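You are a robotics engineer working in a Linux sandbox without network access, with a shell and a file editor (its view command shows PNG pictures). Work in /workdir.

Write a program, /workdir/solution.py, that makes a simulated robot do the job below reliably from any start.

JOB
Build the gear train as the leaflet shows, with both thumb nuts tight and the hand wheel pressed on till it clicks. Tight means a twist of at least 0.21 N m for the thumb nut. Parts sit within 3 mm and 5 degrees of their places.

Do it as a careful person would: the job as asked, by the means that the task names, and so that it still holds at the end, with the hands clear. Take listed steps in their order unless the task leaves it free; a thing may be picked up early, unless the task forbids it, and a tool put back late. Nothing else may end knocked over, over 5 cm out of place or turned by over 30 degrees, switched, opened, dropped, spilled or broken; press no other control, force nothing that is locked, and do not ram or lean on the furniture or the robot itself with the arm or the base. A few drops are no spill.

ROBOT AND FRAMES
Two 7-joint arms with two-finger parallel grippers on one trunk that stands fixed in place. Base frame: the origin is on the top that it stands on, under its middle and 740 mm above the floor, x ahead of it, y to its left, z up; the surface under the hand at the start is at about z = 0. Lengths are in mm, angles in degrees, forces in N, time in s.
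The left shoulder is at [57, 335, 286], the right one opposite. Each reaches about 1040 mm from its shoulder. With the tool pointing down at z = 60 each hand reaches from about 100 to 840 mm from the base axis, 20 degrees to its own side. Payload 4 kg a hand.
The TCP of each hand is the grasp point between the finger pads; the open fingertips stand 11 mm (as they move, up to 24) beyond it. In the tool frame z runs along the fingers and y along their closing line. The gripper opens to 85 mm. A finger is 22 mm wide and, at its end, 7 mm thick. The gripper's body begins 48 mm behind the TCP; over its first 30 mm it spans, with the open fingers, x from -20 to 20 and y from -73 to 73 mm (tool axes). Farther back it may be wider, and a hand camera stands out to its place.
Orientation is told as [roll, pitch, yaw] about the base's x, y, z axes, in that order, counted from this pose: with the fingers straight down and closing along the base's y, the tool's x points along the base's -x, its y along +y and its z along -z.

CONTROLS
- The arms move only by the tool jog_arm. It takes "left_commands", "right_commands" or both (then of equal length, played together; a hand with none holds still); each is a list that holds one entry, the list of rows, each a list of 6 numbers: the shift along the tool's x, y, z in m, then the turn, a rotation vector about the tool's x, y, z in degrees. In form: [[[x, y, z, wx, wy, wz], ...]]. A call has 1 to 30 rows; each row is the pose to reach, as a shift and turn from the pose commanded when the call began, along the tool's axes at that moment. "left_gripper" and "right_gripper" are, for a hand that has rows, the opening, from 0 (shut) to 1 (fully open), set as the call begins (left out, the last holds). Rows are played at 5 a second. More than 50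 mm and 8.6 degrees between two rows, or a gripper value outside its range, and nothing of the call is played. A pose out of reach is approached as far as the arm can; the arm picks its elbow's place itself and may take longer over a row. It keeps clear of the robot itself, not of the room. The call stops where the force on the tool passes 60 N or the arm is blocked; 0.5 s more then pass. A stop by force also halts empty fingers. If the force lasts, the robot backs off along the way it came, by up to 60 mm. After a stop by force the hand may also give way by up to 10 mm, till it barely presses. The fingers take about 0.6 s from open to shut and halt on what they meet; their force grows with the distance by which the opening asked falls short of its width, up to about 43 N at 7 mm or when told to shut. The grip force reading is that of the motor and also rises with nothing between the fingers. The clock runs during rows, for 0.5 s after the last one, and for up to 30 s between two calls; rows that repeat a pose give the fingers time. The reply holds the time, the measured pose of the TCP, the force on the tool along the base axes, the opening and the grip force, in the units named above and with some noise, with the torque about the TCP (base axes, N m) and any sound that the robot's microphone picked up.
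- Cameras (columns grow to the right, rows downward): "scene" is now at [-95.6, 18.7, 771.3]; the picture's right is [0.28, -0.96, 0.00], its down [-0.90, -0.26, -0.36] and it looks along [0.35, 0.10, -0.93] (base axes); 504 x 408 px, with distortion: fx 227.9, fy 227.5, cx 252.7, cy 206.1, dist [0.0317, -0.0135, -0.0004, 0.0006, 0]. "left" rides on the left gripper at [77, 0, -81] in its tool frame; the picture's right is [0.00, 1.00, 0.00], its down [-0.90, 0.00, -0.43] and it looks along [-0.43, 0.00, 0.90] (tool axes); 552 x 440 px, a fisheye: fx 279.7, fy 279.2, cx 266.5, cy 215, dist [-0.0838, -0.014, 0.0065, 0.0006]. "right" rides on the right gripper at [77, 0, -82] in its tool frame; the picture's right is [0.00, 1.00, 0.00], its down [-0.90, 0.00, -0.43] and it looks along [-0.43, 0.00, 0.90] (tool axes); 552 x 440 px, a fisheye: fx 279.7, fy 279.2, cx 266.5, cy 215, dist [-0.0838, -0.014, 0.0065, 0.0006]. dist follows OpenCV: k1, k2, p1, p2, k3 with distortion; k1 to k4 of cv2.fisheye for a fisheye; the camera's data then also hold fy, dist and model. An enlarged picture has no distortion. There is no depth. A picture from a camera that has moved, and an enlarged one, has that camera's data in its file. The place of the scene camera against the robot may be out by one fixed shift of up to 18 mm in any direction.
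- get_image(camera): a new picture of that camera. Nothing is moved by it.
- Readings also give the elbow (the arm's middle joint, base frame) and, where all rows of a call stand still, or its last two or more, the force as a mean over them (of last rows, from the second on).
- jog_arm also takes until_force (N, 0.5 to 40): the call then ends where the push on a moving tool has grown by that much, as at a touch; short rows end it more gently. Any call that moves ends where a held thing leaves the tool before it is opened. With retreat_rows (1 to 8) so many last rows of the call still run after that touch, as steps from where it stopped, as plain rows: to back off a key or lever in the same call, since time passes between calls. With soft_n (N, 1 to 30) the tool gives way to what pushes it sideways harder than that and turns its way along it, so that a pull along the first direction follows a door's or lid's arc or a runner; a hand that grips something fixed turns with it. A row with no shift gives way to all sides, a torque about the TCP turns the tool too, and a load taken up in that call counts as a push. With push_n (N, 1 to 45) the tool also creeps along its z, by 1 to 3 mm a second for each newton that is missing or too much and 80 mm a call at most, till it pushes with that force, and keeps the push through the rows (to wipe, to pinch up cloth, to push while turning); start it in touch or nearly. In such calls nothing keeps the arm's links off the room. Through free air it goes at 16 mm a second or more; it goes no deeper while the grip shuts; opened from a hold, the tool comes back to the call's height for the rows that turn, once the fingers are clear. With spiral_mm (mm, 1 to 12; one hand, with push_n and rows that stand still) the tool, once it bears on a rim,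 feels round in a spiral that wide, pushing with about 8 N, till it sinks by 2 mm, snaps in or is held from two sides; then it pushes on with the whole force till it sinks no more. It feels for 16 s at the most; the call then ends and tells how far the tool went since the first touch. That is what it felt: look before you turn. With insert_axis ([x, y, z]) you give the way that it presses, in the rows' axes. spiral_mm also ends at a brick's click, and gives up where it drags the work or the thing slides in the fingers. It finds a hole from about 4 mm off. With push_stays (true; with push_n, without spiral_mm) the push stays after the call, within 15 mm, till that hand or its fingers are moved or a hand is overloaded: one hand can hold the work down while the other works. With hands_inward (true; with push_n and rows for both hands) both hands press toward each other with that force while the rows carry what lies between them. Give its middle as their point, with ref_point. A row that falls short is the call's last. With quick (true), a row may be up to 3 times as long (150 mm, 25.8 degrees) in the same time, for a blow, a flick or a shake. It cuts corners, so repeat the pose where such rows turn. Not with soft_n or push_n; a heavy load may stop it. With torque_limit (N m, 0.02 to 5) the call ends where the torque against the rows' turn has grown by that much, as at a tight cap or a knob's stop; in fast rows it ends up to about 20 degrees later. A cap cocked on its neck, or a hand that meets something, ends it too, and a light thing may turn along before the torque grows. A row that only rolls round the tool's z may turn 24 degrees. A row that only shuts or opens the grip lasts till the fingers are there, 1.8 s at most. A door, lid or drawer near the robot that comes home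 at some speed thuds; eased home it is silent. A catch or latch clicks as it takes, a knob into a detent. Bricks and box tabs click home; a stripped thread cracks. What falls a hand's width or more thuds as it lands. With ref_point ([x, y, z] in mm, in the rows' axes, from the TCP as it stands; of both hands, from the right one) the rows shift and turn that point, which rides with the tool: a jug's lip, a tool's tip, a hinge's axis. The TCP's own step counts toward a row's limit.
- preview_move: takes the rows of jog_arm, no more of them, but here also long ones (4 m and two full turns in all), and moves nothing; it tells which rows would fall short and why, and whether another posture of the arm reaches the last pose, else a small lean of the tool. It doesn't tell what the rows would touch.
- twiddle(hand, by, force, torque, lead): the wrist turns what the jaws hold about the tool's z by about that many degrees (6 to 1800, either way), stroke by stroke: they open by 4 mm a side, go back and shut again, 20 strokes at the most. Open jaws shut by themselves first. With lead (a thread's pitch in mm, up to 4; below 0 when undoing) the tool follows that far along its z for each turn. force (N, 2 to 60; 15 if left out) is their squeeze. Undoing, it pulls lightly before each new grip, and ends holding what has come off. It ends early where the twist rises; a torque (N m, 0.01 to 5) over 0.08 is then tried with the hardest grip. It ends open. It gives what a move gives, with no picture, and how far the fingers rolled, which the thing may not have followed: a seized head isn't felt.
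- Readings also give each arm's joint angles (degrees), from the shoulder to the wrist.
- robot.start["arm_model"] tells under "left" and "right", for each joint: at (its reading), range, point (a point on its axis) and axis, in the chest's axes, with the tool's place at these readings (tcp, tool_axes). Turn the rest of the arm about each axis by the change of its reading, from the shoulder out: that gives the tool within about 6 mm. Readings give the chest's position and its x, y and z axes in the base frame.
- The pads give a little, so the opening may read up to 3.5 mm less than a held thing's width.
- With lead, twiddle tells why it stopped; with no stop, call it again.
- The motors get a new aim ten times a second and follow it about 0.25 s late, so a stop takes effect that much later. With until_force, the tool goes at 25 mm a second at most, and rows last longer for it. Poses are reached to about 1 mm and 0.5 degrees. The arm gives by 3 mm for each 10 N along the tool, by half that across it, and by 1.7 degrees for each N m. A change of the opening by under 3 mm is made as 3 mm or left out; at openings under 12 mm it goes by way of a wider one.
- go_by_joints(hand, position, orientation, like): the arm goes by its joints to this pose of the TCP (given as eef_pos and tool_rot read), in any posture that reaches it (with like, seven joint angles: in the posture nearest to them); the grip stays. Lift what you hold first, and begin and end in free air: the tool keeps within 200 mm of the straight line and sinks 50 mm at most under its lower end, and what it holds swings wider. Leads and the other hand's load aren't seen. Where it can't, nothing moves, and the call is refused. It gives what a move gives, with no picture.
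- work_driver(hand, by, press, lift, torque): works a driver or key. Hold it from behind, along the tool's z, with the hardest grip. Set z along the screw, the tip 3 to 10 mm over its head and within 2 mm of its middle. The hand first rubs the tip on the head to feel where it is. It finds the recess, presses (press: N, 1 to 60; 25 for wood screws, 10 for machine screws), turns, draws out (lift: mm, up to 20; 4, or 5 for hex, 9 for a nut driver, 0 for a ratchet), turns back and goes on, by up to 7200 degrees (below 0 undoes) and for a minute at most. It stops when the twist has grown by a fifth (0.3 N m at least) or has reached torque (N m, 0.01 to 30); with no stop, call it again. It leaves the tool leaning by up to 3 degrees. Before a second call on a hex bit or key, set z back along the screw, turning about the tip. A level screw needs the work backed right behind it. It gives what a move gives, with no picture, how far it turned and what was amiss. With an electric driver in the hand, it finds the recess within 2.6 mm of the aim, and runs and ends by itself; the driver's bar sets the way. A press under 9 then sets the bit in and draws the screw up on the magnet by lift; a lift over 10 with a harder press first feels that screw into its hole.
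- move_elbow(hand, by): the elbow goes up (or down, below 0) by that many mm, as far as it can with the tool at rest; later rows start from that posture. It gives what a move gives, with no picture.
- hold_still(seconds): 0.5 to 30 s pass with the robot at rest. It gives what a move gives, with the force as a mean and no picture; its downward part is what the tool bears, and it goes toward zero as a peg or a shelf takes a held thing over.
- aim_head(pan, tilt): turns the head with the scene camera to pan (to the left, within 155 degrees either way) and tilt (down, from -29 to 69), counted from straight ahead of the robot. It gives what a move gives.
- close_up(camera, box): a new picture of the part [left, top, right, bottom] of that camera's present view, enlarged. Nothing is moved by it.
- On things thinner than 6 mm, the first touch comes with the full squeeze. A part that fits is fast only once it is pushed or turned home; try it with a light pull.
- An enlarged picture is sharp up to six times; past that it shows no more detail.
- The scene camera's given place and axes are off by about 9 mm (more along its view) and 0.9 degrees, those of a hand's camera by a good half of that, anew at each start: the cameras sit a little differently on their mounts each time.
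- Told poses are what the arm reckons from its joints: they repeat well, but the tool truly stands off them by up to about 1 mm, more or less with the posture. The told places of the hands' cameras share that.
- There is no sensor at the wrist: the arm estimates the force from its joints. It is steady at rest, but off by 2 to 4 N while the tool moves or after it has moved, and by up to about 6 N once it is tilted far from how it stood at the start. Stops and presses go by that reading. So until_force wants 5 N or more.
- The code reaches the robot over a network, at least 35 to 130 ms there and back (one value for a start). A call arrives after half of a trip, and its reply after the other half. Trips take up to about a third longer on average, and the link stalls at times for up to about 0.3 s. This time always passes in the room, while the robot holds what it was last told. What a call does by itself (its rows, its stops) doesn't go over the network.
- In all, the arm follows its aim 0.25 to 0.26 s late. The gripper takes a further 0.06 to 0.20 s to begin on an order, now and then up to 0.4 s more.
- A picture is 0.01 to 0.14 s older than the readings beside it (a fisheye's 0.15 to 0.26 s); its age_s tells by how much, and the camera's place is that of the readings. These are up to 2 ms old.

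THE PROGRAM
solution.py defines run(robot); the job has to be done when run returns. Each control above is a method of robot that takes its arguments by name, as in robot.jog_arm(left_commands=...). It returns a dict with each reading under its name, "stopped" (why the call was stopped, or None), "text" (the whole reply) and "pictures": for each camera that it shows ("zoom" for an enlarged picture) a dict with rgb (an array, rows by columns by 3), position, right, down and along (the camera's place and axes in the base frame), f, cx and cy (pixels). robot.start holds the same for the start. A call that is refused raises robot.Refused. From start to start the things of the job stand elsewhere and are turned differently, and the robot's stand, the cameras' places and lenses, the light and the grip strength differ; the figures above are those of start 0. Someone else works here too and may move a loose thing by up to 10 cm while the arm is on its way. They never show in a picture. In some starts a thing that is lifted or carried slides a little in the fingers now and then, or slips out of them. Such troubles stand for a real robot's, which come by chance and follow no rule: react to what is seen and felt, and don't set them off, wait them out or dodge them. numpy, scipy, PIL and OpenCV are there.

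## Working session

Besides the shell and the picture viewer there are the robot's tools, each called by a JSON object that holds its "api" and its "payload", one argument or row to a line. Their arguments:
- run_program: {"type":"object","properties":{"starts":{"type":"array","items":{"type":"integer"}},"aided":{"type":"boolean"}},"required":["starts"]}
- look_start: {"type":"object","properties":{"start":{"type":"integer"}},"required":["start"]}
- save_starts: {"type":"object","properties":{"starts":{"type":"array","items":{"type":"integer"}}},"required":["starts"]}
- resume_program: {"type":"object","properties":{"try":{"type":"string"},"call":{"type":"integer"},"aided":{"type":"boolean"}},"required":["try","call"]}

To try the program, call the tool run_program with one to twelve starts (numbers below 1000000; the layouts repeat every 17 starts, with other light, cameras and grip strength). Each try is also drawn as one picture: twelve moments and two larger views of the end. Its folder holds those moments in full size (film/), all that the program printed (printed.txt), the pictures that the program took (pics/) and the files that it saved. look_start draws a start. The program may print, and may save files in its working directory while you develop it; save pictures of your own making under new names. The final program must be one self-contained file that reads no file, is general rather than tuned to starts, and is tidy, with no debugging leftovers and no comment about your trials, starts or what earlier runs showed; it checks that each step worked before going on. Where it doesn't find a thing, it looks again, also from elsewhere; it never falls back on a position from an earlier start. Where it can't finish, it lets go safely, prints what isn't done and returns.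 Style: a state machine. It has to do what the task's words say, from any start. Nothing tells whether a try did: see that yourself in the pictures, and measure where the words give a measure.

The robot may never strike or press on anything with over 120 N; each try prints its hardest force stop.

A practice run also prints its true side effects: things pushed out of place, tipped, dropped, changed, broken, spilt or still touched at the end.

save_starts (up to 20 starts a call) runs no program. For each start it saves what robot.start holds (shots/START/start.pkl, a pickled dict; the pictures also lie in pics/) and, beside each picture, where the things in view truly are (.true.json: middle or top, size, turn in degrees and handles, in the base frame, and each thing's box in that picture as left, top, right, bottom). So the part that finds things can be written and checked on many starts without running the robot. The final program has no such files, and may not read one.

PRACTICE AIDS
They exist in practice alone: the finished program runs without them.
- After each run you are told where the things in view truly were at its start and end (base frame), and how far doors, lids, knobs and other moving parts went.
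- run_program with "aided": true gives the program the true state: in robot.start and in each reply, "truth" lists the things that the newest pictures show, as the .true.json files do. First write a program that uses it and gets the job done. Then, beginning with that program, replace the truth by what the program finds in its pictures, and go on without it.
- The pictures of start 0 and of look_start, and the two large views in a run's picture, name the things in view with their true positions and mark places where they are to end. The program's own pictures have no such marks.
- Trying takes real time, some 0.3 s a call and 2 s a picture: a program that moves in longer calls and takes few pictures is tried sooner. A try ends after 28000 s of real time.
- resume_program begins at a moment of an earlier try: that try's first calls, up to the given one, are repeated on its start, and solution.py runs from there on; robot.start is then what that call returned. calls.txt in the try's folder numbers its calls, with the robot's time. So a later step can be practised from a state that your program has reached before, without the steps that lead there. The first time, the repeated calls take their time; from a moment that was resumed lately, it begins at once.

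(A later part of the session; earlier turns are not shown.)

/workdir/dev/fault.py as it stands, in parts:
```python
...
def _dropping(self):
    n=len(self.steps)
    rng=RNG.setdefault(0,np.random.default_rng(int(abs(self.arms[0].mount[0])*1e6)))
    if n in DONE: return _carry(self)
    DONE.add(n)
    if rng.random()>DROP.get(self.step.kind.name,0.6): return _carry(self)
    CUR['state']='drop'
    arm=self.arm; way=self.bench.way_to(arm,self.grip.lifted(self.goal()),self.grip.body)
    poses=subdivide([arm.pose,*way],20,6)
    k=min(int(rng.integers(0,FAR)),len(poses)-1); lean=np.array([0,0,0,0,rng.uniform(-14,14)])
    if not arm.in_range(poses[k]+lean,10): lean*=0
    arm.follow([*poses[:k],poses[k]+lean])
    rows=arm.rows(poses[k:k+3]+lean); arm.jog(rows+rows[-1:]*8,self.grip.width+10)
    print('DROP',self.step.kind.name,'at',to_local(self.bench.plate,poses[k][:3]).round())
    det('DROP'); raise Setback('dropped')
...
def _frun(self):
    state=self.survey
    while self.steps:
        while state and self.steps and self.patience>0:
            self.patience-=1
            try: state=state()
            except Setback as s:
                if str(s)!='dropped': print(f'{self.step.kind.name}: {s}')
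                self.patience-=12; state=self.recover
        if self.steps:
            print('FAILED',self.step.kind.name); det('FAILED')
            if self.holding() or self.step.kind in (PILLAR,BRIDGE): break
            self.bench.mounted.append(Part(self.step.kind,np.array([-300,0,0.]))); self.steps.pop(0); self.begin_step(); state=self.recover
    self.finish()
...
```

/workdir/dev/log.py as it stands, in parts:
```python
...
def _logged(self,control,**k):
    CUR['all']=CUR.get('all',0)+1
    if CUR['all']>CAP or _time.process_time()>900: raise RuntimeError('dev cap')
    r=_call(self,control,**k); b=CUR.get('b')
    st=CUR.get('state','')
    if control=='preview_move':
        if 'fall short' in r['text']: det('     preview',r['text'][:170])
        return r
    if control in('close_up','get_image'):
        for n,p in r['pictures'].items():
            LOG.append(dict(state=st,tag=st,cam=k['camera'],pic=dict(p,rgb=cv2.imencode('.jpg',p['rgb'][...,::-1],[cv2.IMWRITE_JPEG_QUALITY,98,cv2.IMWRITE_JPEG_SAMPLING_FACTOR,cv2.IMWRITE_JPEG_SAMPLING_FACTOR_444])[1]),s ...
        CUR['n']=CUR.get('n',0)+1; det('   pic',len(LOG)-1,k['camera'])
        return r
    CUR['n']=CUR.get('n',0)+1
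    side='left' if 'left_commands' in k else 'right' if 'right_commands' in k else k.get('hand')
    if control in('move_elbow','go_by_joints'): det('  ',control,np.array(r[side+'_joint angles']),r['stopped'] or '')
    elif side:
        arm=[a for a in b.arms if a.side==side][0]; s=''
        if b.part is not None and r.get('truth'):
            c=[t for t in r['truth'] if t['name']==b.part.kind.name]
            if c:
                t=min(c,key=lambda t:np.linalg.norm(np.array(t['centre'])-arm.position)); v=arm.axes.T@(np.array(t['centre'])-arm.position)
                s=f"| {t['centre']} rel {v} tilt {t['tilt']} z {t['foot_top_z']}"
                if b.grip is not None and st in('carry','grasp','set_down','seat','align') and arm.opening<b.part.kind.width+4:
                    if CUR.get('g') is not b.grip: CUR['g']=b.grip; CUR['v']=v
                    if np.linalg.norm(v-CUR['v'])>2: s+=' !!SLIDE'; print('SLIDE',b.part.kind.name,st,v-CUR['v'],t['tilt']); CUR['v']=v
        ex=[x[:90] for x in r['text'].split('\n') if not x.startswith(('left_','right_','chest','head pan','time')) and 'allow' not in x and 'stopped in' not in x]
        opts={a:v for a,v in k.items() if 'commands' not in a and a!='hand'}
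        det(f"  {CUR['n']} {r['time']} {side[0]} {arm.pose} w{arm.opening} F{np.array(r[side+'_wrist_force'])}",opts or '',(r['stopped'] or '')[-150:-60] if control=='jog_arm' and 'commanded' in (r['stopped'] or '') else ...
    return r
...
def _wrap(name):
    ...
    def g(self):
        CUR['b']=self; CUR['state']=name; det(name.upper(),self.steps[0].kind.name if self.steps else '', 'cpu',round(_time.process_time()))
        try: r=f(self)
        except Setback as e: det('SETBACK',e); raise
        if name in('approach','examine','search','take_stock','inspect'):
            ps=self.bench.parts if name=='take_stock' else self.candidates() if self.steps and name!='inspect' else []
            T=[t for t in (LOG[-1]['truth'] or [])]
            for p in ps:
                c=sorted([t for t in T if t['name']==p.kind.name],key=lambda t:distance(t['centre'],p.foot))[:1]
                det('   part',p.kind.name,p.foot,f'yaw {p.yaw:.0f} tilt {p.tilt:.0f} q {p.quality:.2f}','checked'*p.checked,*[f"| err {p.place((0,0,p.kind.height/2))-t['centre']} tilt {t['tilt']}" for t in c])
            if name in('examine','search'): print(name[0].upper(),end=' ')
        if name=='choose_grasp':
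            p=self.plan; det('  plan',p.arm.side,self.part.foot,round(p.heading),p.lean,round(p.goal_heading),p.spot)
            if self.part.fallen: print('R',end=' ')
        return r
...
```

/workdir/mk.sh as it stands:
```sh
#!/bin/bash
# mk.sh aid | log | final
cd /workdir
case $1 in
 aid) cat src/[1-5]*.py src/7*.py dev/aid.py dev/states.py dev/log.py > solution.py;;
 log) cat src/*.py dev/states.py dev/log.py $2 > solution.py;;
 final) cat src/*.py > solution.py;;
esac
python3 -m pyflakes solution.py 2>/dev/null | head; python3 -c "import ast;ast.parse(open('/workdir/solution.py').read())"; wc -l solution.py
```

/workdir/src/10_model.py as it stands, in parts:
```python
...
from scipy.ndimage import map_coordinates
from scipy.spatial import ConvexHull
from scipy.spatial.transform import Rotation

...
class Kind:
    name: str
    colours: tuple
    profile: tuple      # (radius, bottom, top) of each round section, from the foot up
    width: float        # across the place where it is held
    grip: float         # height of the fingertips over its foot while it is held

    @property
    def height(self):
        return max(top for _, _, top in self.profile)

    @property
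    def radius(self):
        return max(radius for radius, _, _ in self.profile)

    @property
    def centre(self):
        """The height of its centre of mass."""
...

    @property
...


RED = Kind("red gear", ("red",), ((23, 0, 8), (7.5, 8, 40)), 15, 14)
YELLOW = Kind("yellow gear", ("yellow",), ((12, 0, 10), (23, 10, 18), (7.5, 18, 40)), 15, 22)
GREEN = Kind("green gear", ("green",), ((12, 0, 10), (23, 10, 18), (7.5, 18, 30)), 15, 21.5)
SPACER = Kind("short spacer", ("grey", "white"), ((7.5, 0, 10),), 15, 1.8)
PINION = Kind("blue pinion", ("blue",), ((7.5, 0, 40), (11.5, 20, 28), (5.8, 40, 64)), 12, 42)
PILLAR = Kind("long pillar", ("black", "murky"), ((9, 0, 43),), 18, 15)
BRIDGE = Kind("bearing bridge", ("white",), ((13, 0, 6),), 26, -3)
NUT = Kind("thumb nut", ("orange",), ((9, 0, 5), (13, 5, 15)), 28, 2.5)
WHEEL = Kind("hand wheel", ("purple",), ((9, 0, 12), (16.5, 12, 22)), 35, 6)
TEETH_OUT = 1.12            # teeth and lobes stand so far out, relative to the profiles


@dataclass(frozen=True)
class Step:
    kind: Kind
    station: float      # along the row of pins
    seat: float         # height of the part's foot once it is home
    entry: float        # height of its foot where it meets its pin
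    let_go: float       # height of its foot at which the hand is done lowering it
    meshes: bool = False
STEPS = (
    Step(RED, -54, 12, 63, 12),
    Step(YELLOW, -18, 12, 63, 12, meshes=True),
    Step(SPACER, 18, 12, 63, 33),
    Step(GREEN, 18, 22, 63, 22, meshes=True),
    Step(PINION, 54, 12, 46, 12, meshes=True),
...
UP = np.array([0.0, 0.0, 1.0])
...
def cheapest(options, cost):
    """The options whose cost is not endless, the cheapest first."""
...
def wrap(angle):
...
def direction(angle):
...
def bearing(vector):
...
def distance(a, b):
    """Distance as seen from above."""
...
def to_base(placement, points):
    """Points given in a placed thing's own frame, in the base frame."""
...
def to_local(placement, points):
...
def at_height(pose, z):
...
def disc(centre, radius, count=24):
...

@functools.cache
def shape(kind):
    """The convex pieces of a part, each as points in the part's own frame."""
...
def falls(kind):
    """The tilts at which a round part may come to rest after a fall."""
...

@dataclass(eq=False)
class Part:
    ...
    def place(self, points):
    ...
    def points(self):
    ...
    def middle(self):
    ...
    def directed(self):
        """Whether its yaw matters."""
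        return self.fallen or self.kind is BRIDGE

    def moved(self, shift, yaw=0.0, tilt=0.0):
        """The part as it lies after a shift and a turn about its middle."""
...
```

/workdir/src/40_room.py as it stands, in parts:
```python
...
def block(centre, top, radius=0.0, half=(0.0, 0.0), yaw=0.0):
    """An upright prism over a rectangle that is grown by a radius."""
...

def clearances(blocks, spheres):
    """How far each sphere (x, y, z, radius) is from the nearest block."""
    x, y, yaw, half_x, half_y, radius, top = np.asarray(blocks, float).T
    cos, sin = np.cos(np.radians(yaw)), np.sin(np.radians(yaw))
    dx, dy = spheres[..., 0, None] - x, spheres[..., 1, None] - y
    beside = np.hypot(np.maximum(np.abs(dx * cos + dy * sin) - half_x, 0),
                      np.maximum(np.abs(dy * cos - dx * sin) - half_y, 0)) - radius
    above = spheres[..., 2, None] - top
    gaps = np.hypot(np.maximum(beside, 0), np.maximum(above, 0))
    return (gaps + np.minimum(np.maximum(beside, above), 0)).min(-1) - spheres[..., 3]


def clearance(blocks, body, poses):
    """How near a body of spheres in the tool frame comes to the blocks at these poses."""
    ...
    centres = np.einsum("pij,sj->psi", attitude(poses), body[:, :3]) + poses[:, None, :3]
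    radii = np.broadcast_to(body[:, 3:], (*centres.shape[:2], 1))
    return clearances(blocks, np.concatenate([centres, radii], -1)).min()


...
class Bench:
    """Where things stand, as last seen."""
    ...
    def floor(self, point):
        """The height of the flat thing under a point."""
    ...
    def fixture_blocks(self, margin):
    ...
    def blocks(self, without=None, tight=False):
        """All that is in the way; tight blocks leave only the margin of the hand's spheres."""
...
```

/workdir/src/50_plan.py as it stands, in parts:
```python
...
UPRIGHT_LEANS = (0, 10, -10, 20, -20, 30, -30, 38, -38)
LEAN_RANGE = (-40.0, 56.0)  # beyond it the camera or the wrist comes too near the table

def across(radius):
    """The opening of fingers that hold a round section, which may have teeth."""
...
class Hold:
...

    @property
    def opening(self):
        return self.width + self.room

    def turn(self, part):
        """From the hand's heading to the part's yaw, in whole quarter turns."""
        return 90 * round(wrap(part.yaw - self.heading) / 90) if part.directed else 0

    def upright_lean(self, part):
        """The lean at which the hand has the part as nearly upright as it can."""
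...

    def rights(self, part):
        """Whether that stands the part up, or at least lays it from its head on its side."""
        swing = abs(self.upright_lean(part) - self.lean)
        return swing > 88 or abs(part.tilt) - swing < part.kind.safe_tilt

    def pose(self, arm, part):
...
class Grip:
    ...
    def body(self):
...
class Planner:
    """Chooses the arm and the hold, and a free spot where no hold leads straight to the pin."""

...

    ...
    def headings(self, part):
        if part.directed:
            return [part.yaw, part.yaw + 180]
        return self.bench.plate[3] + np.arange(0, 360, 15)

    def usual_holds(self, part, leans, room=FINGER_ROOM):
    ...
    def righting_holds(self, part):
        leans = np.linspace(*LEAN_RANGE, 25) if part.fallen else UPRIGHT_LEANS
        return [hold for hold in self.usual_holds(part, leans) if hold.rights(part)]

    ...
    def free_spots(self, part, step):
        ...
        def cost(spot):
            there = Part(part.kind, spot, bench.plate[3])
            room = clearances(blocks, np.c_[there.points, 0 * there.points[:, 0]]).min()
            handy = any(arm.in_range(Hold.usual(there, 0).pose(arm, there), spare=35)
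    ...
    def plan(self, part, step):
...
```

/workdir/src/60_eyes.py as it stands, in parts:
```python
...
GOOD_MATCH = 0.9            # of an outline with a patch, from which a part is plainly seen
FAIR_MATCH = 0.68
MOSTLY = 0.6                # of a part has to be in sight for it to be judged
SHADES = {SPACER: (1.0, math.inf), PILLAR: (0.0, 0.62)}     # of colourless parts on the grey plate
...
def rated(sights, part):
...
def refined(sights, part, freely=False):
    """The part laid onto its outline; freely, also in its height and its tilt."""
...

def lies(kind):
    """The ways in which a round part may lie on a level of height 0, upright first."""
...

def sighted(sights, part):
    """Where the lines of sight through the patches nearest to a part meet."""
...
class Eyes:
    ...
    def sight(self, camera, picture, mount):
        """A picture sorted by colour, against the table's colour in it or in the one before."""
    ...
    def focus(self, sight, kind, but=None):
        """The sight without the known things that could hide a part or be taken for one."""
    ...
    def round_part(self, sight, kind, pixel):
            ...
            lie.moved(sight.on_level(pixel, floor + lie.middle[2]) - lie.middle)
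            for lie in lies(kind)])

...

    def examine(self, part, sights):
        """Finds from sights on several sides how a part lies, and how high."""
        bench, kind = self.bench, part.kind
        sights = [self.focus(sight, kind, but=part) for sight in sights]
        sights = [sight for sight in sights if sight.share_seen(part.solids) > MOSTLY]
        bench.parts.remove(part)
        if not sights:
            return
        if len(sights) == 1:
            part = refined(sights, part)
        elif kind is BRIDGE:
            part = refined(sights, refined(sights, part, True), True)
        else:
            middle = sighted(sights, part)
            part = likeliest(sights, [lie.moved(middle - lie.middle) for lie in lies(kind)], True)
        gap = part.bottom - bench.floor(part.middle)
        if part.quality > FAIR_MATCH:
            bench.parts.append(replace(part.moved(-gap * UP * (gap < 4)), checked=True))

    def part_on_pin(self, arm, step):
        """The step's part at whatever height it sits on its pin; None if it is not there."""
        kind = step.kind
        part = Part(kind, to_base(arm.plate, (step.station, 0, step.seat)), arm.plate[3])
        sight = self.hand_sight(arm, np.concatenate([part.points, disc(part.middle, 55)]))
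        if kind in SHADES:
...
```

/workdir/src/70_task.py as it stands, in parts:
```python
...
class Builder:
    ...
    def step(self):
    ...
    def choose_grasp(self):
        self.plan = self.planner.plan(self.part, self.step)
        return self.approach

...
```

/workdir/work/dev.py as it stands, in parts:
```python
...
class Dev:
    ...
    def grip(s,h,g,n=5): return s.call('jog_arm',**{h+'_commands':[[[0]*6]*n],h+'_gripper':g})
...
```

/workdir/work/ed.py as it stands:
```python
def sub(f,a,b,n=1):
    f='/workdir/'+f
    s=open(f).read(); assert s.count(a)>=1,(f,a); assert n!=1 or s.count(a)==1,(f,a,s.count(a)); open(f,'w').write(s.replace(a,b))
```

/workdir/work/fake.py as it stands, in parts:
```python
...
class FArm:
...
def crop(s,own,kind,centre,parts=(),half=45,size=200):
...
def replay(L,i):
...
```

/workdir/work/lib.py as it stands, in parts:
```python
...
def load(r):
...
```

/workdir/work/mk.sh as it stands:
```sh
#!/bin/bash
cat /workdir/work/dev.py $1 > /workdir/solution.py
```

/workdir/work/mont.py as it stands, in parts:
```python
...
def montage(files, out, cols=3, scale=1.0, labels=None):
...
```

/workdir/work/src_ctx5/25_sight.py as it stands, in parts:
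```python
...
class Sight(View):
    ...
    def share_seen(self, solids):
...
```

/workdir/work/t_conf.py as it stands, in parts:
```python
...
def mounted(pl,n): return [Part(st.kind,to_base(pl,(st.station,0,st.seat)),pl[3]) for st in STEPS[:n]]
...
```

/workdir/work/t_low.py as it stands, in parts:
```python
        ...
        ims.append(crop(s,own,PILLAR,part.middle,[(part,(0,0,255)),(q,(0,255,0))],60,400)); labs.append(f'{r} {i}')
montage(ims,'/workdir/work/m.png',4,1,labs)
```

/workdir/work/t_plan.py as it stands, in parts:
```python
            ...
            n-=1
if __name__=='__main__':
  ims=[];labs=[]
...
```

```bash
cd /workdir/work; python3 - <<'EOF'
from ed import sub
f='src/10_model.py'
sub(f,'''    grip: float         # height of the fingertips over its foot while it is held
''','''    grip: float         # height of the fingertips over its foot while it is held
    safe_tilt: float    # from which it surely settles back on its foot
    falls: tuple = ()   # the tilts at which it may come to rest on a level top
''')
sub(f,'''
    @property
    def safe_tilt(self):
        """From this tilt it surely settles back on its foot."""
        return 0.6 * bearing((self.centre, self.profile[0][0]))
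''','')
s=open('/workdir/'+f).read()
a=s.index('RED = Kind'); b=s.index('TEETH_OUT =')
s=s[:a]+'''RED = Kind("red gear", ("red",), ((23, 0, 8), (7.5, 8, 40)),
           width=15, grip=14, safe_tilt=40, falls=(90, 121))
YELLOW = Kind("yellow gear", ("yellow",), ((12, 0, 10), (23, 10, 18), (7.5, 18, 40)),
              width=15, grip=22, safe_tilt=40, falls=(40, 90, 131))
GREEN = Kind("green gear", ("green",), ((12, 0, 10), (23, 10, 18), (7.5, 18, 30)),
             width=15, grip=21.5, safe_tilt=55, falls=(40, 90, 151, 180))
SPACER = Kind("short spacer", ("grey", "white"), ((7.5, 0, 10),),
              width=15, grip=1.8, safe_tilt=20, falls=(90,))
PINION = Kind("blue pinion", ("blue",), ((7.5, 0, 40), (11.5, 20, 28), (5.8, 40, 64)),
              width=12, grip=42, safe_tilt=7, falls=(73, 103))
PILLAR = Kind("long pillar", ("black", "murky"), ((9, 0, 43),),
              width=18, grip=15, safe_tilt=9, falls=(90,))
BRIDGE = Kind("bearing bridge", ("white",), ((13, 0, 6),),
              width=26, grip=-3, safe_tilt=5)
NUT = Kind("thumb nut", ("orange",), ((9, 0, 5), (13, 5, 15)),
           width=28, grip=2.5, safe_tilt=20, falls=(45, 90, 180))
WHEEL = Kind("hand wheel", ("purple",), ((9, 0, 12), (16.5, 12, 22)),
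             width=35, grip=6, safe_tilt=15, falls=(55, 90, 180))
'''+s[b:]
a=s.index('@functools.cache\ndef falls'); b=s.index('@dataclass(eq=False)')
s=s[:a]+s[b:]
s=s.replace('from scipy.spatial import ConvexHull\n','')
open('/workdir/'+f,'w').write(s)

f='src/50_plan.py'
sub(f,'LEAN_RANGE = (-40.0, 56.0)','LEAN_RANGE = (-44.0, 60.0)')
sub(f,'''        swing = abs(self.upright_lean(part) - self.lean)
        return swing > 88 or abs(part.tilt) - swing < part.kind.safe_tilt
''','''        tilt_left = abs(part.tilt) - abs(self.upright_lean(part) - self.lean)
        return tilt_left < (90 if part.tilt > 150 else part.kind.safe_tilt)
''')
sub(f,'np.linspace(*LEAN_RANGE, 25)','np.linspace(*LEAN_RANGE, 27)')

f='src/60_eyes.py'
s=open('/workdir/'+f).read()
a=s.index('def lies(kind)'); b=s.index('def sighted')
s=s[:a]+'''def lies(kind, tilts):
    """The ways in which a round part may lie on a level of height 0, upright first."""
    for tilt, yaw in [(0, 0), *itertools.product(tilts, range(0, 360, 20))]:
        part = Part(kind, np.zeros(3), yaw, tilt)
        if tilt < 180 or yaw == 0:
            yield part.moved(-part.middle * (1, 1, 0) - part.bottom * UP)


def likeliest(sights, parts, freely=False):
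    """Of the ways that a part may lie, the one that best explains the sights."""
    upright = refined(sights, parts[0], freely)
    if upright.quality > GOOD_MATCH and len(sights) == 1:
        return upright
    likely = cheapest(parts[1:], lambda part: -rated(sights, part).quality)[:3]
    best = max((refined(sights, part, freely) for part in likely), key=lambda part: part.quality)
    return best if best.fallen and best.quality > upright.quality + CLEARLY else upright


'''+s[b:]
a=s.index('    def examine(self'); b=s.index('    def part_on_pin')
s=s[:a]+'''    def examine(self, part, sights):
        """Finds from the first three clear sights how a part lies, and how high."""
        sights = (self.focus(sight, part.kind, but=part) for sight in sights)
        clear = (sight for sight in sights if sight.share_seen(part.solids) > MOSTLY)
        sights = list(itertools.islice(clear, 3))
        self.bench.parts.remove(part)
        if len(sights) == 1:
            part = refined(sights, part)
        elif sights and part.kind is BRIDGE:
            part = refined(sights, refined(sights, part, True), True)
        elif sights:
            part = self.lying(sights, part.kind, sighted(sights, part))
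        if part.quality > FAIR_MATCH:
            self.bench.parts.append(replace(part, checked=True))

    def lying(self, sights, kind, middle):
        """A round part that rests on the level, unless it is clearly propped on something."""
        below = at_height(middle, self.bench.floor(middle))
        resting = likeliest(sights, [lie.moved(below) for lie in lies(kind, kind.falls)])
        propped = likeliest(sights, [lie.moved(middle - lie.middle)
                                     for lie in lies(kind, range(20, 181, 20))], freely=True)
        return propped if propped.quality > resting.quality + CLEARLY else resting

'''+s[b:]
open('/workdir/'+f,'w').write(s)
sub(f,'for lie in lies(kind)])','for lie in lies(kind, kind.falls)])')
sub(f,'''MOSTLY = 0.6 ''','''CLEARLY = 0.06              # by so much a less usual way of lying has to match better
MOSTLY = 0.6 ''')
EOF
cat > t_exam.py <<'EOF'
from fake import *
import itertools as it
def groups(L):
    for st,g in it.groupby(range(len(L)),key=lambda i:(L[i]['state'],str(L[i]['snap']['part']))):
        if st[0]=='examine': yield list(g)
def run_one(L,g):
    b,ey,s=replay(L,g[0]); t=L[g[0]]['snap']['part']; part=[p for p in b.parts if p.kind.name==t[0] and distance(p.foot,t[1])<1][0]
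    sights=[replay(L,i)[2] for i in g]; owns=[ey.focus(s,part.kind,but=part) for s in sights]; old=list(b.parts); t0=time.time(); ey.examine(part,sights)
    new=[p for p in b.parts if p not in old]
    return part,new[0] if new else None,sights,owns,time.time()-t0
if __name__=='__main__':
  ims=[];labs=[]
  for r in sys.argv[1:]:
    L=load(int(r) if r.isdigit() else r); seen=set()
    for g in groups(L):
        t=L[g[0]]['snap']['part']; T=[x for i in g for x in L[i]['truth'] or [] if x['name']==t[0]]
        if not T: continue
        x=min(T,key=lambda x:distance(x['centre'],t[1]))
        if tuple(x['centre']) in seen: continue
        seen.add(tuple(x['centre']))
        part,p,sights,owns,dt=run_one(L,g)
        if p is None: print(r,g,t[0],'LOST',x['centre'],x['tilt']); bad=True
        else:
            e=p.place((0,0,p.kind.height/2))-x['centre']; tt=x['tilt'] if p.kind not in(PILLAR,SPACER) else min(x['tilt'],180-x['tilt']); pt=p.tilt if p.kind not in(PILLAR,SPACER) else min(p.tilt,180-p.tilt)
            bad=np.linalg.norm(e)>3 or abs(pt-tt)>6 or p.quality<.8
            print(r,g[0],len(g),t[0],f'tilt {p.tilt:.0f}/{x["tilt"]} q {p.quality:.2f} err',e.round(1),f'{dt:.1f}s','<<<'*int(bad))
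        if bad:
            for s,o in zip(sights[:3],owns): ims.append(crop(s,o,part.kind,np.array(x['centre']),[(p or part,(0,255,0) if p else (0,0,255))],45,260)); labs.append(f'{r} {g[0]}')
  if ims: montage(ims[:36],'/workdir/work/m.png',6,1,labs)
EOF
python3 t_exam.py 123 124 125 127 128 131 133 135
```

```text
123 29 2 red gear tilt 0/0 q 0.92 err [-1.   0.7 -0. ] 0.5s 
123 46 3 short spacer tilt -0/0 q 1.00 err [-0.4  0.4  0. ] 0.5s 
123 63 3 blue pinion tilt 103/103 q 0.94 err [-0.8  0.  -0.1] 0.7s 
123 68 2 blue pinion tilt -0/0 q 0.84 err [-0.6 -0.   0. ] 0.5s 
123 81 2 long pillar tilt 0/0 q 0.88 err [-0.5  0.4  0.5] 0.4s 
123 86 3 long pillar tilt 90/90 q 1.00 err [-0.2 -0.   1. ] 0.5s 
123 97 3 long pillar tilt 90/90 q 1.00 err [-0.4  0.9  1. ] 0.5s 
123 [168, 169] long pillar LOST [231.0, -125.0, 31.0] 0
123 176 2 long pillar tilt 90/90 q 1.00 err [-0.8 -0.1  1. ] 0.4s 
123 180 2 long pillar tilt 90/90 q 1.00 err [-0.6  0.4  1. ] 0.4s 
124 32 3 yellow gear tilt 131/131 q 0.82 err [ 0.2  0.1 -0.2] 0.8s 
124 37 2 yellow gear tilt 0/0 q 0.92 err [-0.4  0.5 -0. ] 0.6s 
124 56 2 short spacer tilt 90/90 q 1.00 err [0.2 0.2 0.5] 0.4s 
124 60 2 short spacer tilt -0/0 q 1.00 err [-0.   0.1  0. ] 0.4s 
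124 76 3 blue pinion tilt 103/103 q 0.96 err [ 0.  -0.4 -0.1] 0.7s 
124 81 2 blue pinion tilt 103/103 q 0.96 err [-0.4  0.5 -0.1] 0.5s 
124 85 2 blue pinion tilt 0/0 q 0.83 err [-0.5 -0.6 -0. ] 0.5s 
124 101 2 long pillar tilt 90/90 q 1.00 err [-0.2 -0.3  1. ] 0.4s 
124 118 2 bearing bridge tilt -1/0 q 0.99 err [-1.   1.1  1.7] 0.0s 
125 29 3 red gear tilt -0/0 q 0.92 err [ 0.4 -0.2 -0. ] 0.6s 
125 46 3 short spacer tilt 90/90 q 1.00 err [-0.  -0.4  0.5] 0.5s 
125 51 3 short spacer tilt 0/0 q 0.99 err [ 0.2 -0.   0. ] 0.5s 
125 65 3 green gear tilt -0/0 q 0.92 err [-0.5 -0.2 -0. ] 0.8s 
125 79 3 blue pinion tilt 103/103 q 0.97 err [-0.2 -0.2  0.9] 0.7s 
125 124 3 long pillar tilt -0/0 q 0.99 err [ 0.3 -0.   0.5] 0.5s 
125 135 3 long pillar tilt 0/0 q 0.83 err [ 0.2 -0.1  0.5] 0.5s 
125 141 2 long pillar tilt 90/90 q 0.96 err [-0.7  0.3  1. ] 0.3s 
127 24 3 yellow gear tilt -0/0 q 0.93 err [-0.5  0.6 -0. ] 0.8s 
127 38 3 yellow gear tilt -0/0 q 0.92 err [-0.5  0.  -0. ] 0.7s 
127 52 3 short spacer tilt 90/90 q 1.00 err [-0.3  0.   0.5] 0.5s 
127 57 2 short spacer tilt 0/0 q 1.00 err [-1.   0.6  0. ] 0.3s 
127 76 2 long pillar tilt 90/90 q 1.00 err [-0.5  0.7  1. ] 0.4s 
127 80 3 long pillar tilt 90/90 q 1.00 err [-0.3  0.2  1. ] 0.5s 
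127 85 3 long pillar tilt 0/180 q 0.90 err [-0.4  0.3  0.5] 0.5s 
127 [133, 134, 135] long pillar LOST [370.0, 194.0, 31.0] 180
128 29 3 red gear tilt 0/0 q 0.92 err [ 0.6  0.1 -0. ] 0.6s 
128 43 3 yellow gear tilt -0/0 q 0.92 err [ 0.7 -0.1 -0. ] 0.8s 
128 57 3 short spacer tilt 0/0 q 0.99 err [ 0.2 -0.6  0. ] 0.5s 
128 66 2 blue pinion tilt 103/103 q 0.95 err [ 0.1  0.1 -0.1] 0.5s 
128 76 2 blue pinion tilt 103/103 q 0.95 err [ 0.3 -0.6 -0.1] 0.5s 
128 80 1 blue pinion tilt 7/0 q 0.77 err [-0.5 -1.7  0.7] 0.0s <<<
128 95 3 long pillar tilt 90/90 q 1.00 err [ 0.2 -0.   1. ] 0.5s 
131 29 3 red gear tilt -0/14 q 0.90 err [-3.5 -3.1 -6. ] 0.6s <<<
131 43 3 yellow gear tilt 0/0 q 0.92 err [-0.4  0.3 -0. ] 0.8s 
131 57 3 short spacer tilt 0/0 q 0.99 err [-0.3 -0.2  0. ] 0.5s 
131 71 3 green gear tilt -0/0 q 0.92 err [-0.2 -0.3 -0. ] 0.8s 
131 85 3 blue pinion tilt -0/0 q 0.86 err [ 0.3 -0.2  0. ] 0.7s 
131 99 3 long pillar tilt 0/0 q 0.92 err [ 0.1 -0.3  0.5] 0.5s 
131 105 3 long pillar tilt 90/90 q 0.75 err [-2.9  2.9  1. ] 0.5s <<<
133 34 3 yellow gear tilt -0/0 q 0.93 err [ 0.5 -0.2 -0. ] 0.7s 
133 48 3 short spacer tilt 0/180 q 0.98 err [ 0.3 -0.4  0. ] 0.5s 
133 93 3 green gear tilt -0/0 q 0.92 err [ 0.5  0.4 -0. ] 0.7s 
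133 107 1 blue pinion tilt -0/0 q 0.87 err [ 0.8  0.1 -0. ] 0.0s 
133 119 3 long pillar tilt -0/0 q 0.95 err [-0.2  0.   0.5] 0.5s 
133 125 3 long pillar tilt 90/90 q 0.89 err [ 0.1 -0.2  1. ] 0.5s 
133 136 3 long pillar tilt 90/90 q 0.85 err [ 2.  -1.5  1. ] 0.5s 
133 149 3 bearing bridge tilt 1/0 q 1.00 err [-0.  -0.8  2.2] 0.1s 
135 29 3 red gear tilt 121/120 q 0.75 err [ 1.2 -0.5  0.7] 0.6s <<<
135 34 3 red gear tilt 0/0 q 0.92 err [ 1.8 -0.2 -0. ] 0.7s 
135 51 3 short spacer tilt 0/0 q 0.96 err [ 1.5 -0.1  0. ] 0.5s 
135 56 3 short spacer tilt 0/0 q 0.99 err [0.2 0.9 0. ] 0.5s 
135 70 3 green gear tilt -0/0 q 0.91 err [ 1.4  0.3 -0. ] 0.8s 
135 84 3 blue pinion tilt 103/103 q 0.95 err [ 0.2  0.2 -0.1] 0.7s 
135 89 3 blue pinion tilt 103/103 q 0.96 err [-0.4  0.1 -0.1] 0.7s 
135 94 3 blue pinion tilt 103/103 q 0.96 err [ 0.6  0.3 -0.1] 0.7s 
135 99 3 blue pinion tilt 103/103 q 0.94 err [-0.1  0.8 -0.1] 0.7s 
135 104 3 blue pinion tilt 103/103 q 0.95 err [ 0.1  0.1 -0.1] 0.7s 
135 109 3 blue pinion tilt -0/0 q 0.87 err [ 0.2 -0.2  0. ] 0.7s 
135 123 3 long pillar tilt 90/90 q 0.93 err [ 1.3 -0.7  1. ] 0.5s 
135 126 3 long pillar tilt 0/0 q 0.88 err [0.3 0.  0.5] 0.5s 
135 140 3 long pillar tilt 90/90 q 0.98 err [ 0.7 -0.3  1. ] 0.5s 
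135 145 3 long pillar tilt 90/90 q 0.95 err [ 2.  -0.2  1. ] 0.5s 
```

View /workdir/work/m.png

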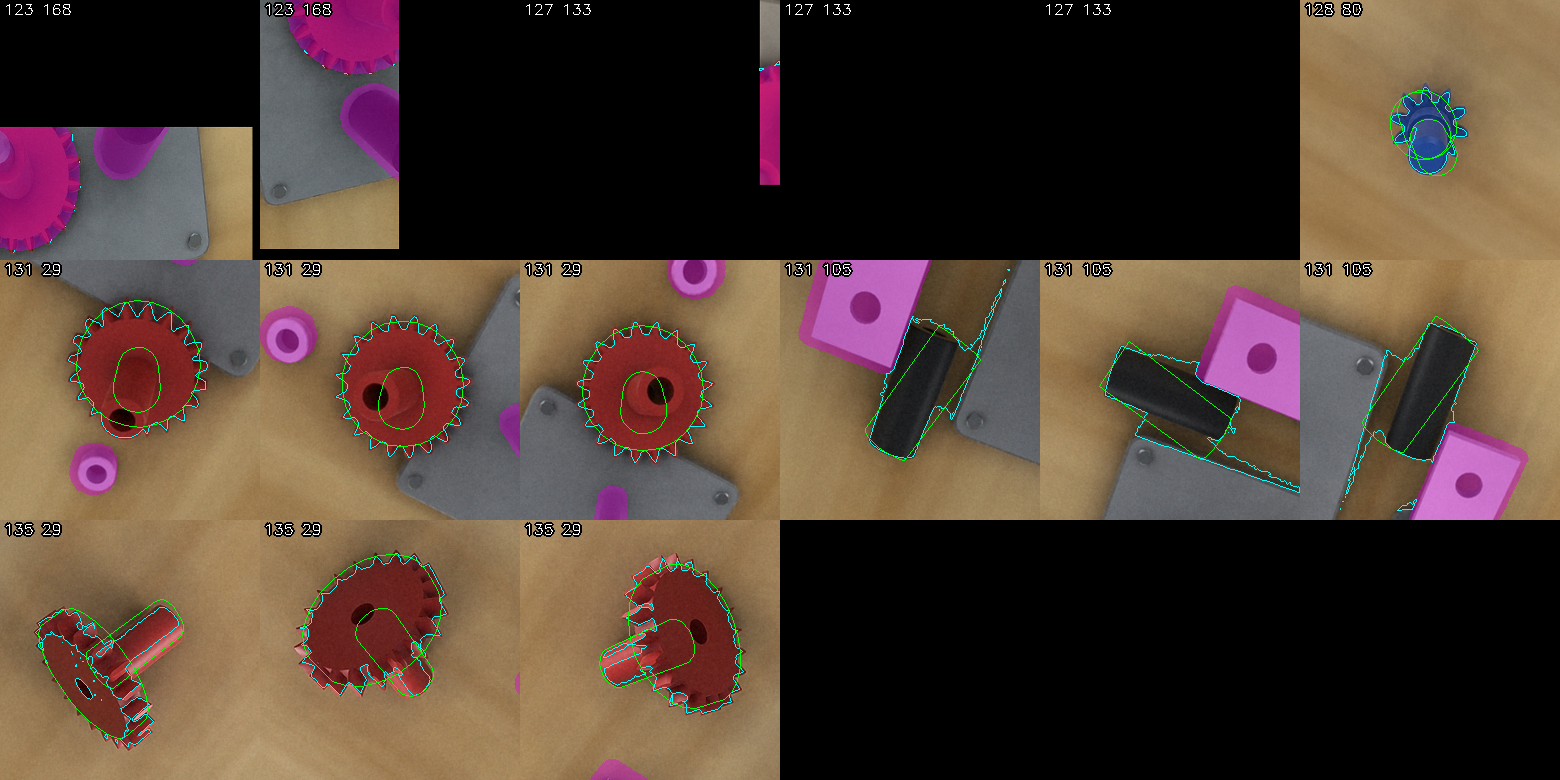

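```bash
cd /workdir/work; cat > t_x.py <<'EOF'
from t_exam import *
for r,g in [(131,[29,30,31]),(128,[29,30,31]),(131,[43,44,45]),(131,[71,72,73])]:
    L=load(r); part,p,sights,owns,dt=run_one(L,g); m=sighted(owns,part)
    print('middle',m)
    for lie in list(lies(part.kind,[20]))[::3]:
        q=refined(owns,lie.moved(m-lie.middle),True); print('  ',lie.yaw,lie.tilt,'->',round(q.yaw),round(q.tilt,1),round(q.quality,3),q.foot,round(q.bottom,1))
EOF
python3 t_x.py
cat > t_mc.py <<'EOF'
from fake import *
import collections
FArm.reaches=lambda s,w:True; FArm.raise_elbow=lambda s:None; FArm.parked=True
FArm.pose=property(lambda s:np.array([*(s.shoulder+370*direction(80*s.sign))[:2],320,80*s.sign,0.]))
Bench.give_way_to=lambda s,a:None; Bench.is_table=lambda s,p:p[0]>-100
rng=np.random.default_rng(int(sys.argv[1])); stats=collections.Counter(); fails=[]
for r in (123,124,125,127,128,131,133,135):
    L=load(r); i=[i for i,e in enumerate(L) if e['state']=='approach'][0]
    for n in range(int(sys.argv[2])):
        b,ey,_=replay(L,i); k=n%11; step=STEPS[k]
        for s in STEPS[:k]:
            c=[p for p in b.parts if p.kind is s.kind]
            if c: b.parts.remove(c[0])
            b.mounted.append(Part(s.kind,to_base(b.plate,(s.station,0,s.seat)),b.plate[3]))
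        c=[p for p in b.parts if p.kind is step.kind]
        if not c or step.kind is BRIDGE: continue
        b.parts.remove(c[0]); blocks=b.blocks(tight=True); pin=to_base(b.plate,(step.station,0,0))
        def free(p):
            pts=np.concatenate([p.place(disc((0,0,z),across(rr)/2)) for rr,lo,hi in p.kind.profile for z in np.linspace(lo,hi,6)]); pts[:,2]=np.maximum(pts[:,2],p.bottom)+1
            return clearances(blocks,np.c_[pts,np.full(len(pts),.5)]).min()>0
        while True:
            at=c[0].foot+(pin-c[0].foot)*rng.random()**2+np.r_[rng.normal(0,15,2),0]; at[2]=b.floor(at)
            p=Part(step.kind,np.zeros(3),rng.uniform(0,360),rng.choice([0,*step.kind.falls,step.kind.falls[-1]])); p=p.moved(at-p.middle*(1,1,0)-p.bottom*UP)
            if free(p): break
        d=direction(rng.uniform(0,360))
        for _ in range(int(rng.uniform(0,120 if p.fallen else 20))):
            q=p.moved(d)
            if not free(q) or b.floor(q.middle)!=at[2]: break
            p=q
        b.parts.append(p); t0=time.time()
        try:
            pl=Planner(b).plan(p,step); h=pl.hold
            res='straight' if pl.spot is None else 'right' if h.rights(p) else 'end' if h.turn(p)%180 else 'shift'
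            res+='T'*(h.room<16)
        except Setback:
            res='FAIL'; print(r,step.kind.name,'tilt',p.tilt,'base',p.middle.round(),'local',to_local(b.plate,p.middle).round(),'yaw',round(wrap(p.yaw-b.plate[3])),'leaf',to_local(b.leaflet,p.middle).round(),[round(distance(a.shoulder,p.middle)) for a in b.arms]); fails.append((b,p,step))
        stats[res]+=1; stats['tmax']=max(stats['tmax'],round(time.time()-t0))
print(stats)
EOF
(timeout 550 python3 t_mc.py 0 33 > mc0.txt 2>&1 &) ; timeout 550 python3 t_mc.py 1 33; sleep 5; cat mc0.txt
```

```text
middle [395.1  230.9   10.51]
   0.0 0.0 -> 0 -0.0 0.922 [394.9  230.7    9.26] 9.3
   40.0 20.0 -> 46 14.9 0.929 [393.9  229.92   8.09] 2.2
   100.0 20.0 -> 97 8.4 0.922 [394.94 230.29   9.73] 6.4
   160.0 20.0 -> 161 10.9 0.923 [395.43 230.49   9.78] 5.4
   220.0 20.0 -> 217 11.9 0.921 [395.54 231.06  10.04] 5.3
   280.0 20.0 -> 288 11.7 0.922 [394.49 231.5    9.5 ] 4.8
   340.0 20.0 -> 334 16.4 0.923 [393.98 231.15  10.1 ] 3.6
middle [142.53  72.93   2.13]
   0.0 0.0 -> 0 0.0 0.92 [142.59  72.97  -1.85] -1.9
   40.0 20.0 -> 42 11.9 0.919 [142.07  72.45  -1.71] -6.5
   100.0 20.0 -> 94 16.7 0.92 [142.69  71.98  -0.73] -7.4
   160.0 20.0 -> 164 8.4 0.921 [142.93  72.83  -1.35] -4.7
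   220.0 20.0 -> 230 10.2 0.921 [142.95  73.48  -1.06] -5.1
   280.0 20.0 -> 282 10.1 0.92 [142.43  73.45  -1.05] -5.1
   340.0 20.0 -> 336 9.8 0.92 [142.09  73.22  -1.09] -5.0
middle [453.46 413.36  12.07]
   0.0 0.0 -> 0 0.0 0.924 [453.54 413.3   -0.32] -0.3
   40.0 20.0 -> 40 20.4 0.923 [450.14 410.46   2.42] -1.8
   100.0 20.0 -> 99 16.8 0.922 [454.17 409.66   2.14] -1.3
   160.0 20.0 -> 166 16.9 0.918 [457.06 412.45   1.18] -2.3
   220.0 20.0 -> 216 17.3 0.921 [456.63 415.46   2.01] -1.6
   280.0 20.0 -> 277 18.5 0.922 [453.15 417.27   2.56] -1.3
   340.0 20.0 -> 348 10.0 0.923 [451.2  413.74  -0.35] -2.4
middle [274.65 229.65  12.74]
   0.0 0.0 -> 0 -0.0 0.915 [274.76 229.65  -0.91] -0.9
   40.0 20.0 -> 32 6.8 0.914 [273.51 228.73  -1.5 ] -2.9
   100.0 20.0 -> 96 7.8 0.915 [274.97 227.92  -0.8 ] -2.4
   160.0 20.0 -> 157 9.0 0.915 [276.56 228.91  -0.63] -2.5
   220.0 20.0 -> 217 11.6 0.914 [276.79 231.26  -0.21] -2.6
   280.0 20.0 -> 278 10.2 0.916 [274.43 231.96   0.05] -2.1
   340.0 20.0 -> 338 5.3 0.915 [273.74 230.09  -1.23] -2.3
123 short spacer tilt 90.0 base [ 199. -167.    8.] local [-91. -52.   8.] yaw 93 leaf [ -96. -242.    8.] [521, 220]
123 thumb nut tilt 180.0 base [ 466. -126.    6.] local [ 70. 166.   6.] yaw 32 leaf [ 65. -25.   6.] [616, 460]
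124 thumb nut tilt 180.0 base [ 270. -197.    6.] local [ 30. -73.   6.] yaw 135 leaf [ -42. -255.    6.] [573, 254]
124 thumb nut tilt 45.0 base [452. -54.  12.] local [ 58. 157.  12.] yaw 140 leaf [ -8. -26.  12.] [554, 485]
125 thumb nut tilt 180.0 base [ 367. -328.    6.] local [141. -46.   6.] yaw -119 leaf [ 137. -237.    6.] [732, 310]
125 thumb nut tilt 180.0 base [ 375. -300.   16.] local [127. -21.  16.] yaw -158 leaf [ 123. -211.   16.] [710, 320]
127 yellow gear tilt 131.0 base [353. 217.  32.] local [-103.  -29.   32.] yaw -16 leaf [ -92. -227.   32.] [318, 626]
127 green gear tilt 151.0 base [225. 114.  28.] local [ 60. -46.  28.] yaw -6 leaf [  71. -240.   28.] [278, 480]
128 thumb nut tilt 180.0 base [ 121. -230.    6.] local [277. 123.   6.] yaw 27 leaf [291. -74.   6.] [568, 123]
131 thumb nut tilt 45.0 base [394.  62.  12.] local [-23. 110.  12.] yaw 125 leaf [-20. -79.  12.] [434, 521]
133 short spacer tilt 90.0 base [445. 152.   8.] local [-121.   83.    8.] yaw -22 leaf [-135. -113.    8.] [429, 622]
133 thumb nut tilt 180.0 base [ 34. 193.   6.] local [ 138. -239.    6.] yaw -154 leaf [ 120. -438.    6.] [144, 529]
133 thumb nut tilt 180.0 base [338. 203.  16.] local [-82. -29.  16.] yaw 12 leaf [ -98. -225.   16.] [311, 607]
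133 red gear tilt 121.0 base [113. 281.  22.] local [  20. -244.   22.] yaw -9 leaf [   2. -442.   22.] [78, 619]
133 thumb nut tilt 180.0 base [191. 107.   6.] local [ 89. -66.   6.] yaw 3 leaf [  73. -265.    6.] [265, 461]
135 hand wheel tilt 180.0 base [-12. -82.   8.] local [417. -26.   8.] yaw 123 leaf [ 401. -211.    8.] [422, 263]
Counter({'right': 94, 'straight': 65, 'shift': 44, 'tmax': 17, 'FAIL': 16, 'end': 15, 'rightT': 6})
123 thumb nut tilt 180.0 base [ 527. -186.    6.] local [155. 166.   6.] yaw -139 leaf [150. -25.   6.] [701, 493]
124 thumb nut tilt 180.0 base [ 255. -257.    6.] local [  62. -127.    6.] yaw -104 leaf [ -11. -309.    6.] [625, 213]
124 thumb nut tilt 180.0 base [ 515. -113.    6.] local [144. 159.   6.] yaw -65 leaf [ 78. -25.   6.] [641, 509]
125 thumb nut tilt 180.0 base [ 360. -294.   16.] local [113. -27.  16.] yaw -147 leaf [ 108. -218.   16.] [699, 306]
127 red gear tilt 121.0 base [395. 252.  22.] local [-158.  -24.   22.] yaw 30 leaf [-148. -223.   22.] [348, 678]
127 green gear tilt 151.0 base [190. 118.  18.] local [ 83. -73.  18.] yaw -83 leaf [  94. -267.   18.] [255, 472]
128 thumb nut tilt 180.0 base [ 123. -325.    6.] local [342. 192.   6.] yaw 24 leaf [359.  -8.   6.] [663, 67]
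128 hand wheel tilt 180.0 base [51. 66.  8.] local [ 118. -136.    8.] yaw 89 leaf [ 121. -327.    8.] [269, 402]
133 hand wheel tilt 180.0 base [ 284. -128.    8.] local [191. 166.   8.] yaw 164 leaf [178. -35.   8.] [516, 307]
135 thumb nut tilt 180.0 base [198.  71.  12.] local [160.  14.  12.] yaw 147 leaf [ 143. -176.   12.] [299, 430]
Counter({'right': 110, 'straight': 59, 'shift': 37, 'tmax': 17, 'end': 13, 'FAIL': 10, 'rightT': 8, 'shiftT': 2, 'straightT': 1})
```

```bash
cd /workdir/work; python3 - <<'EOF'
from ed import sub
sub('src/10_model.py','''        return self.fallen or self.kind is BRIDGE
''','''        return self.fallen and self.tilt < 168 or self.kind is BRIDGE
''')
sub('src/50_plan.py','''        return 90 * round(wrap(part.yaw - self.heading) / 90) if part.directed else 0
''','''        if part.directed:
            return 90 * round(wrap(part.yaw - self.heading) / 90)
        return 180 if self.lean > 0 else 0
''')
sub('src/40_room.py','''def clearances(blocks, spheres):
    """How far each sphere (x, y, z, radius) is from the nearest block."""''','''def clearances(blocks, points):
    """How far each point is from the nearest block; below 0 inside it."""''')
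sub('src/40_room.py','spheres[..., 0, None] - x, spheres[..., 1, None] - y','points[..., 0, None] - x, points[..., 1, None] - y')
sub('src/40_room.py','above = spheres[..., 2, None] - top','above = points[..., 2, None] - top')
sub('src/40_room.py','.min(-1) - spheres[..., 3]','.min(-1)')
sub('src/40_room.py','''    radii = np.broadcast_to(body[:, 3:], (*centres.shape[:2], 1))
    return clearances(blocks, np.concatenate([centres, radii], -1)).min()
''','''    return (clearances(blocks, centres) - body[:, 3]).min()
''')
sub('src/50_plan.py','np.c_[there.points, 0 * there.points[:, 0]]','there.points')
sub('src/60_eyes.py','''        return propped if propped.quality > resting.quality + CLEARLY else resting
''','''        sunk = clearances(self.bench.fixture_blocks(0), resting.points).min() < -3
        return propped if sunk or propped.quality > resting.quality + CLEARLY else resting
''')
sub('dev/log.py','width=b.grip.width','width=b.grip.hold.width')
sub('dev/log.py',"self.part.foot,round(p.heading),p.lean,round(p.goal_heading),p.spot)","self.part.foot,np.array(list(vars(p.hold).values())),round(p.goal_heading),p.spot)")
sub('dev/log.py',"if self.part.fallen: print('R',end=' ')","if self.part.fallen or p.hold.room<16: print(('R' if p.hold.rights(self.part) else 'M')+'t'*(p.hold.room<16),end=' ')")
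sub('dev/fault.py','self.grip.width','self.grip.hold.width')
sub('dev/fault.py','self.patience-=12','self.patience-=8')
sub('dev/fault.py',"DROP={}","DROP={'red gear':.2,'yellow gear':.2,'green gear':.3,'blue pinion':.9,'long pillar':.7,'bearing bridge':.9,'hand wheel':1}")
EOF
python3 t_exam.py 131 | head -3; (timeout 550 python3 t_mc.py 0 22 > mc0.txt 2>&1 &) ; timeout 550 python3 t_mc.py 1 22; sleep 15; cat mc0.txt; cd ..; ./mk.sh log dev/fault.py
```

```text
131 29 3 red gear tilt -0/14 q 0.90 err [-3.5 -3.1 -6. ] 0.6s <<<
131 43 3 yellow gear tilt 0/0 q 0.92 err [-0.4  0.3 -0. ] 0.7s 
131 57 3 short spacer tilt 0/0 q 0.99 err [-0.3 -0.2  0. ] 0.4s 
123 long pillar tilt 90.0 base [ 447. -192.    9.] local [103. 105.   9.] yaw -44 leaf [ 98. -85.   9.] [656, 416]
128 long pillar tilt 90.0 base [232. -57.   9.] local [77. 79.  9.] yaw 127 leaf [  89. -110.    9.] [430, 328]
128 hand wheel tilt 55.0 base [63. 61. 15.] local [ 113. -124.   15.] yaw -94 leaf [ 117. -314.   15.] [274, 396]
133 short spacer tilt 90.0 base [394. 153.   8.] local [-86.  46.   8.] yaw -61 leaf [-101. -150.    8.] [383, 593]
133 yellow gear tilt 40.0 base [587. 162.  19.] local [-229.  177.   19.] yaw -30 leaf [-241.  -18.   19.] [557, 727]
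133 short spacer tilt 90.0 base [431.  98.   8.] local [-73. 110.   8.] yaw -141 leaf [-86. -86.   8.] [442, 572]
Counter({'right': 77, 'straight': 37, 'tmax': 19, 'shift': 19, 'end': 8, 'rightT': 8, 'FAIL': 6, 'shiftT': 3, 'endT': 2})
123 short spacer tilt 90.0 base [ 263. -223.    8.] local [ -6. -46.   8.] yaw 129 leaf [ -11. -237.    8.] [595, 235]
124 long pillar tilt 90.0 base [ 443. -101.    9.] local [ 85. 117.   9.] yaw 146 leaf [ 18. -67.   9.] [583, 451]
125 long pillar tilt 90.0 base [ 387. -293.    9.] local [131.  -8.   9.] yaw -16 leaf [ 126. -199.    9.] [709, 332]
125 short spacer tilt 90.0 base [329. -83.  14.] local [-59.  99.  14.] yaw -175 leaf [-64. -92.  14.] [499, 371]
128 hand wheel tilt 180.0 base [70.  5.  8.] local [147. -79.   8.] yaw -107 leaf [ 153. -271.    8.] [330, 340]
131 short spacer tilt 90.0 base [349. 194.  18.] local [-84. -16.  18.] yaw -70 leaf [ -81. -206.   18.] [324, 604]
133 red gear tilt 121.0 base [119. 293.  22.] local [   8. -248.   22.] yaw -13 leaf [ -10. -446.   22.] [75, 631]
135 red gear tilt 90.0 base [516. 177.  23.] local [-139.  164.   23.] yaw 23 leaf [-160.  -32.   23.] [485, 688]
135 long pillar tilt 90.0 base [291. 119.   9.] local [61. 47.  9.] yaw 104 leaf [  43. -145.    9.] [319, 511]
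135 yellow gear tilt 131.0 base [388. 290.  22.] local [-128.   -6.   22.] yaw 91 leaf [-145. -202.   22.] [334, 707]
Counter({'right': 78, 'straight': 38, 'shift': 18, 'FAIL': 10, 'end': 9, 'rightT': 7, 'tmax': 5})
1985 solution.py
```

```bash
cd /workdir/work; python3 - <<'EOF'
from ed import sub
s=open('/workdir/src/40_room.py').read()
a=s.index('def clearances'); b=s.index('def clearance(')
s=s[:a]+'''def beyond(first, second):
    """The distance from a corner's region, given the distances beyond its two sides."""
    outside = np.hypot(np.maximum(first, 0), np.maximum(second, 0))
    return outside + np.minimum(np.maximum(first, second), 0)


def clearances(blocks, points):
    """How far each point is from the nearest block; below 0 inside it."""
    x, y, yaw, half_x, half_y, radius, top = np.asarray(blocks, float).T
    cos, sin = np.cos(np.radians(yaw)), np.sin(np.radians(yaw))
    dx, dy = points[..., 0, None] - x, points[..., 1, None] - y
    beside = beyond(np.abs(dx * cos + dy * sin) - half_x, np.abs(dy * cos - dx * sin) - half_y)
    return beyond(beside - radius, points[..., 2, None] - top).min(-1)


'''+s[b:]
open('/workdir/src/40_room.py','w').write(s)
sub('work/t_mc.py',"np.c_[pts,np.full(len(pts),.5)]).min()>0","pts).min()>.5")
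EOF
python3 t_exam.py 131 | head -1; (timeout 550 python3 t_mc.py 0 33 > mc0.txt 2>&1 &) ; timeout 550 python3 t_mc.py 1 33; sleep 25; cat mc0.txt; cd ..; ./mk.sh log dev/fault.py
```

```text
131 29 3 red gear tilt -0/14 q 0.92 err [-3.1 -3.3  3.3] 0.6s <<<
123 short spacer tilt 90.0 base [ 199. -167.    8.] local [-91. -52.   8.] yaw 93 leaf [ -96. -242.    8.] [521, 220]
124 thumb nut tilt 45.0 base [452. -54.  12.] local [ 58. 157.  12.] yaw 140 leaf [ -8. -26.  12.] [554, 485]
127 yellow gear tilt 131.0 base [353. 217.  32.] local [-103.  -29.   32.] yaw -16 leaf [ -92. -227.   32.] [318, 626]
127 green gear tilt 151.0 base [225. 114.  28.] local [ 60. -46.  28.] yaw -6 leaf [  71. -240.   28.] [278, 480]
131 thumb nut tilt 45.0 base [394.  62.  12.] local [-23. 110.  12.] yaw 125 leaf [-20. -79.  12.] [434, 521]
133 short spacer tilt 90.0 base [445. 152.   8.] local [-121.   83.    8.] yaw -22 leaf [-135. -113.    8.] [429, 622]
133 red gear tilt 121.0 base [113. 281.  22.] local [  20. -244.   22.] yaw -9 leaf [   2. -442.   22.] [78, 619]
Counter({'right': 117, 'straight': 65, 'shift': 31, 'tmax': 16, 'end': 15, 'FAIL': 7, 'rightT': 5})
127 red gear tilt 121.0 base [395. 252.  22.] local [-158.  -24.   22.] yaw 30 leaf [-148. -223.   22.] [348, 678]
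127 green gear tilt 151.0 base [190. 118.  18.] local [ 83. -73.  18.] yaw -83 leaf [  94. -267.   18.] [255, 472]
128 thumb nut tilt 180.0 base [ 123. -325.    6.] local [342. 192.   6.] yaw 24 leaf [359.  -8.   6.] [663, 67]
Counter({'right': 131, 'straight': 59, 'shift': 27, 'tmax': 17, 'end': 13, 'rightT': 6, 'FAIL': 3, 'straightT': 1})
1988 solution.py
```

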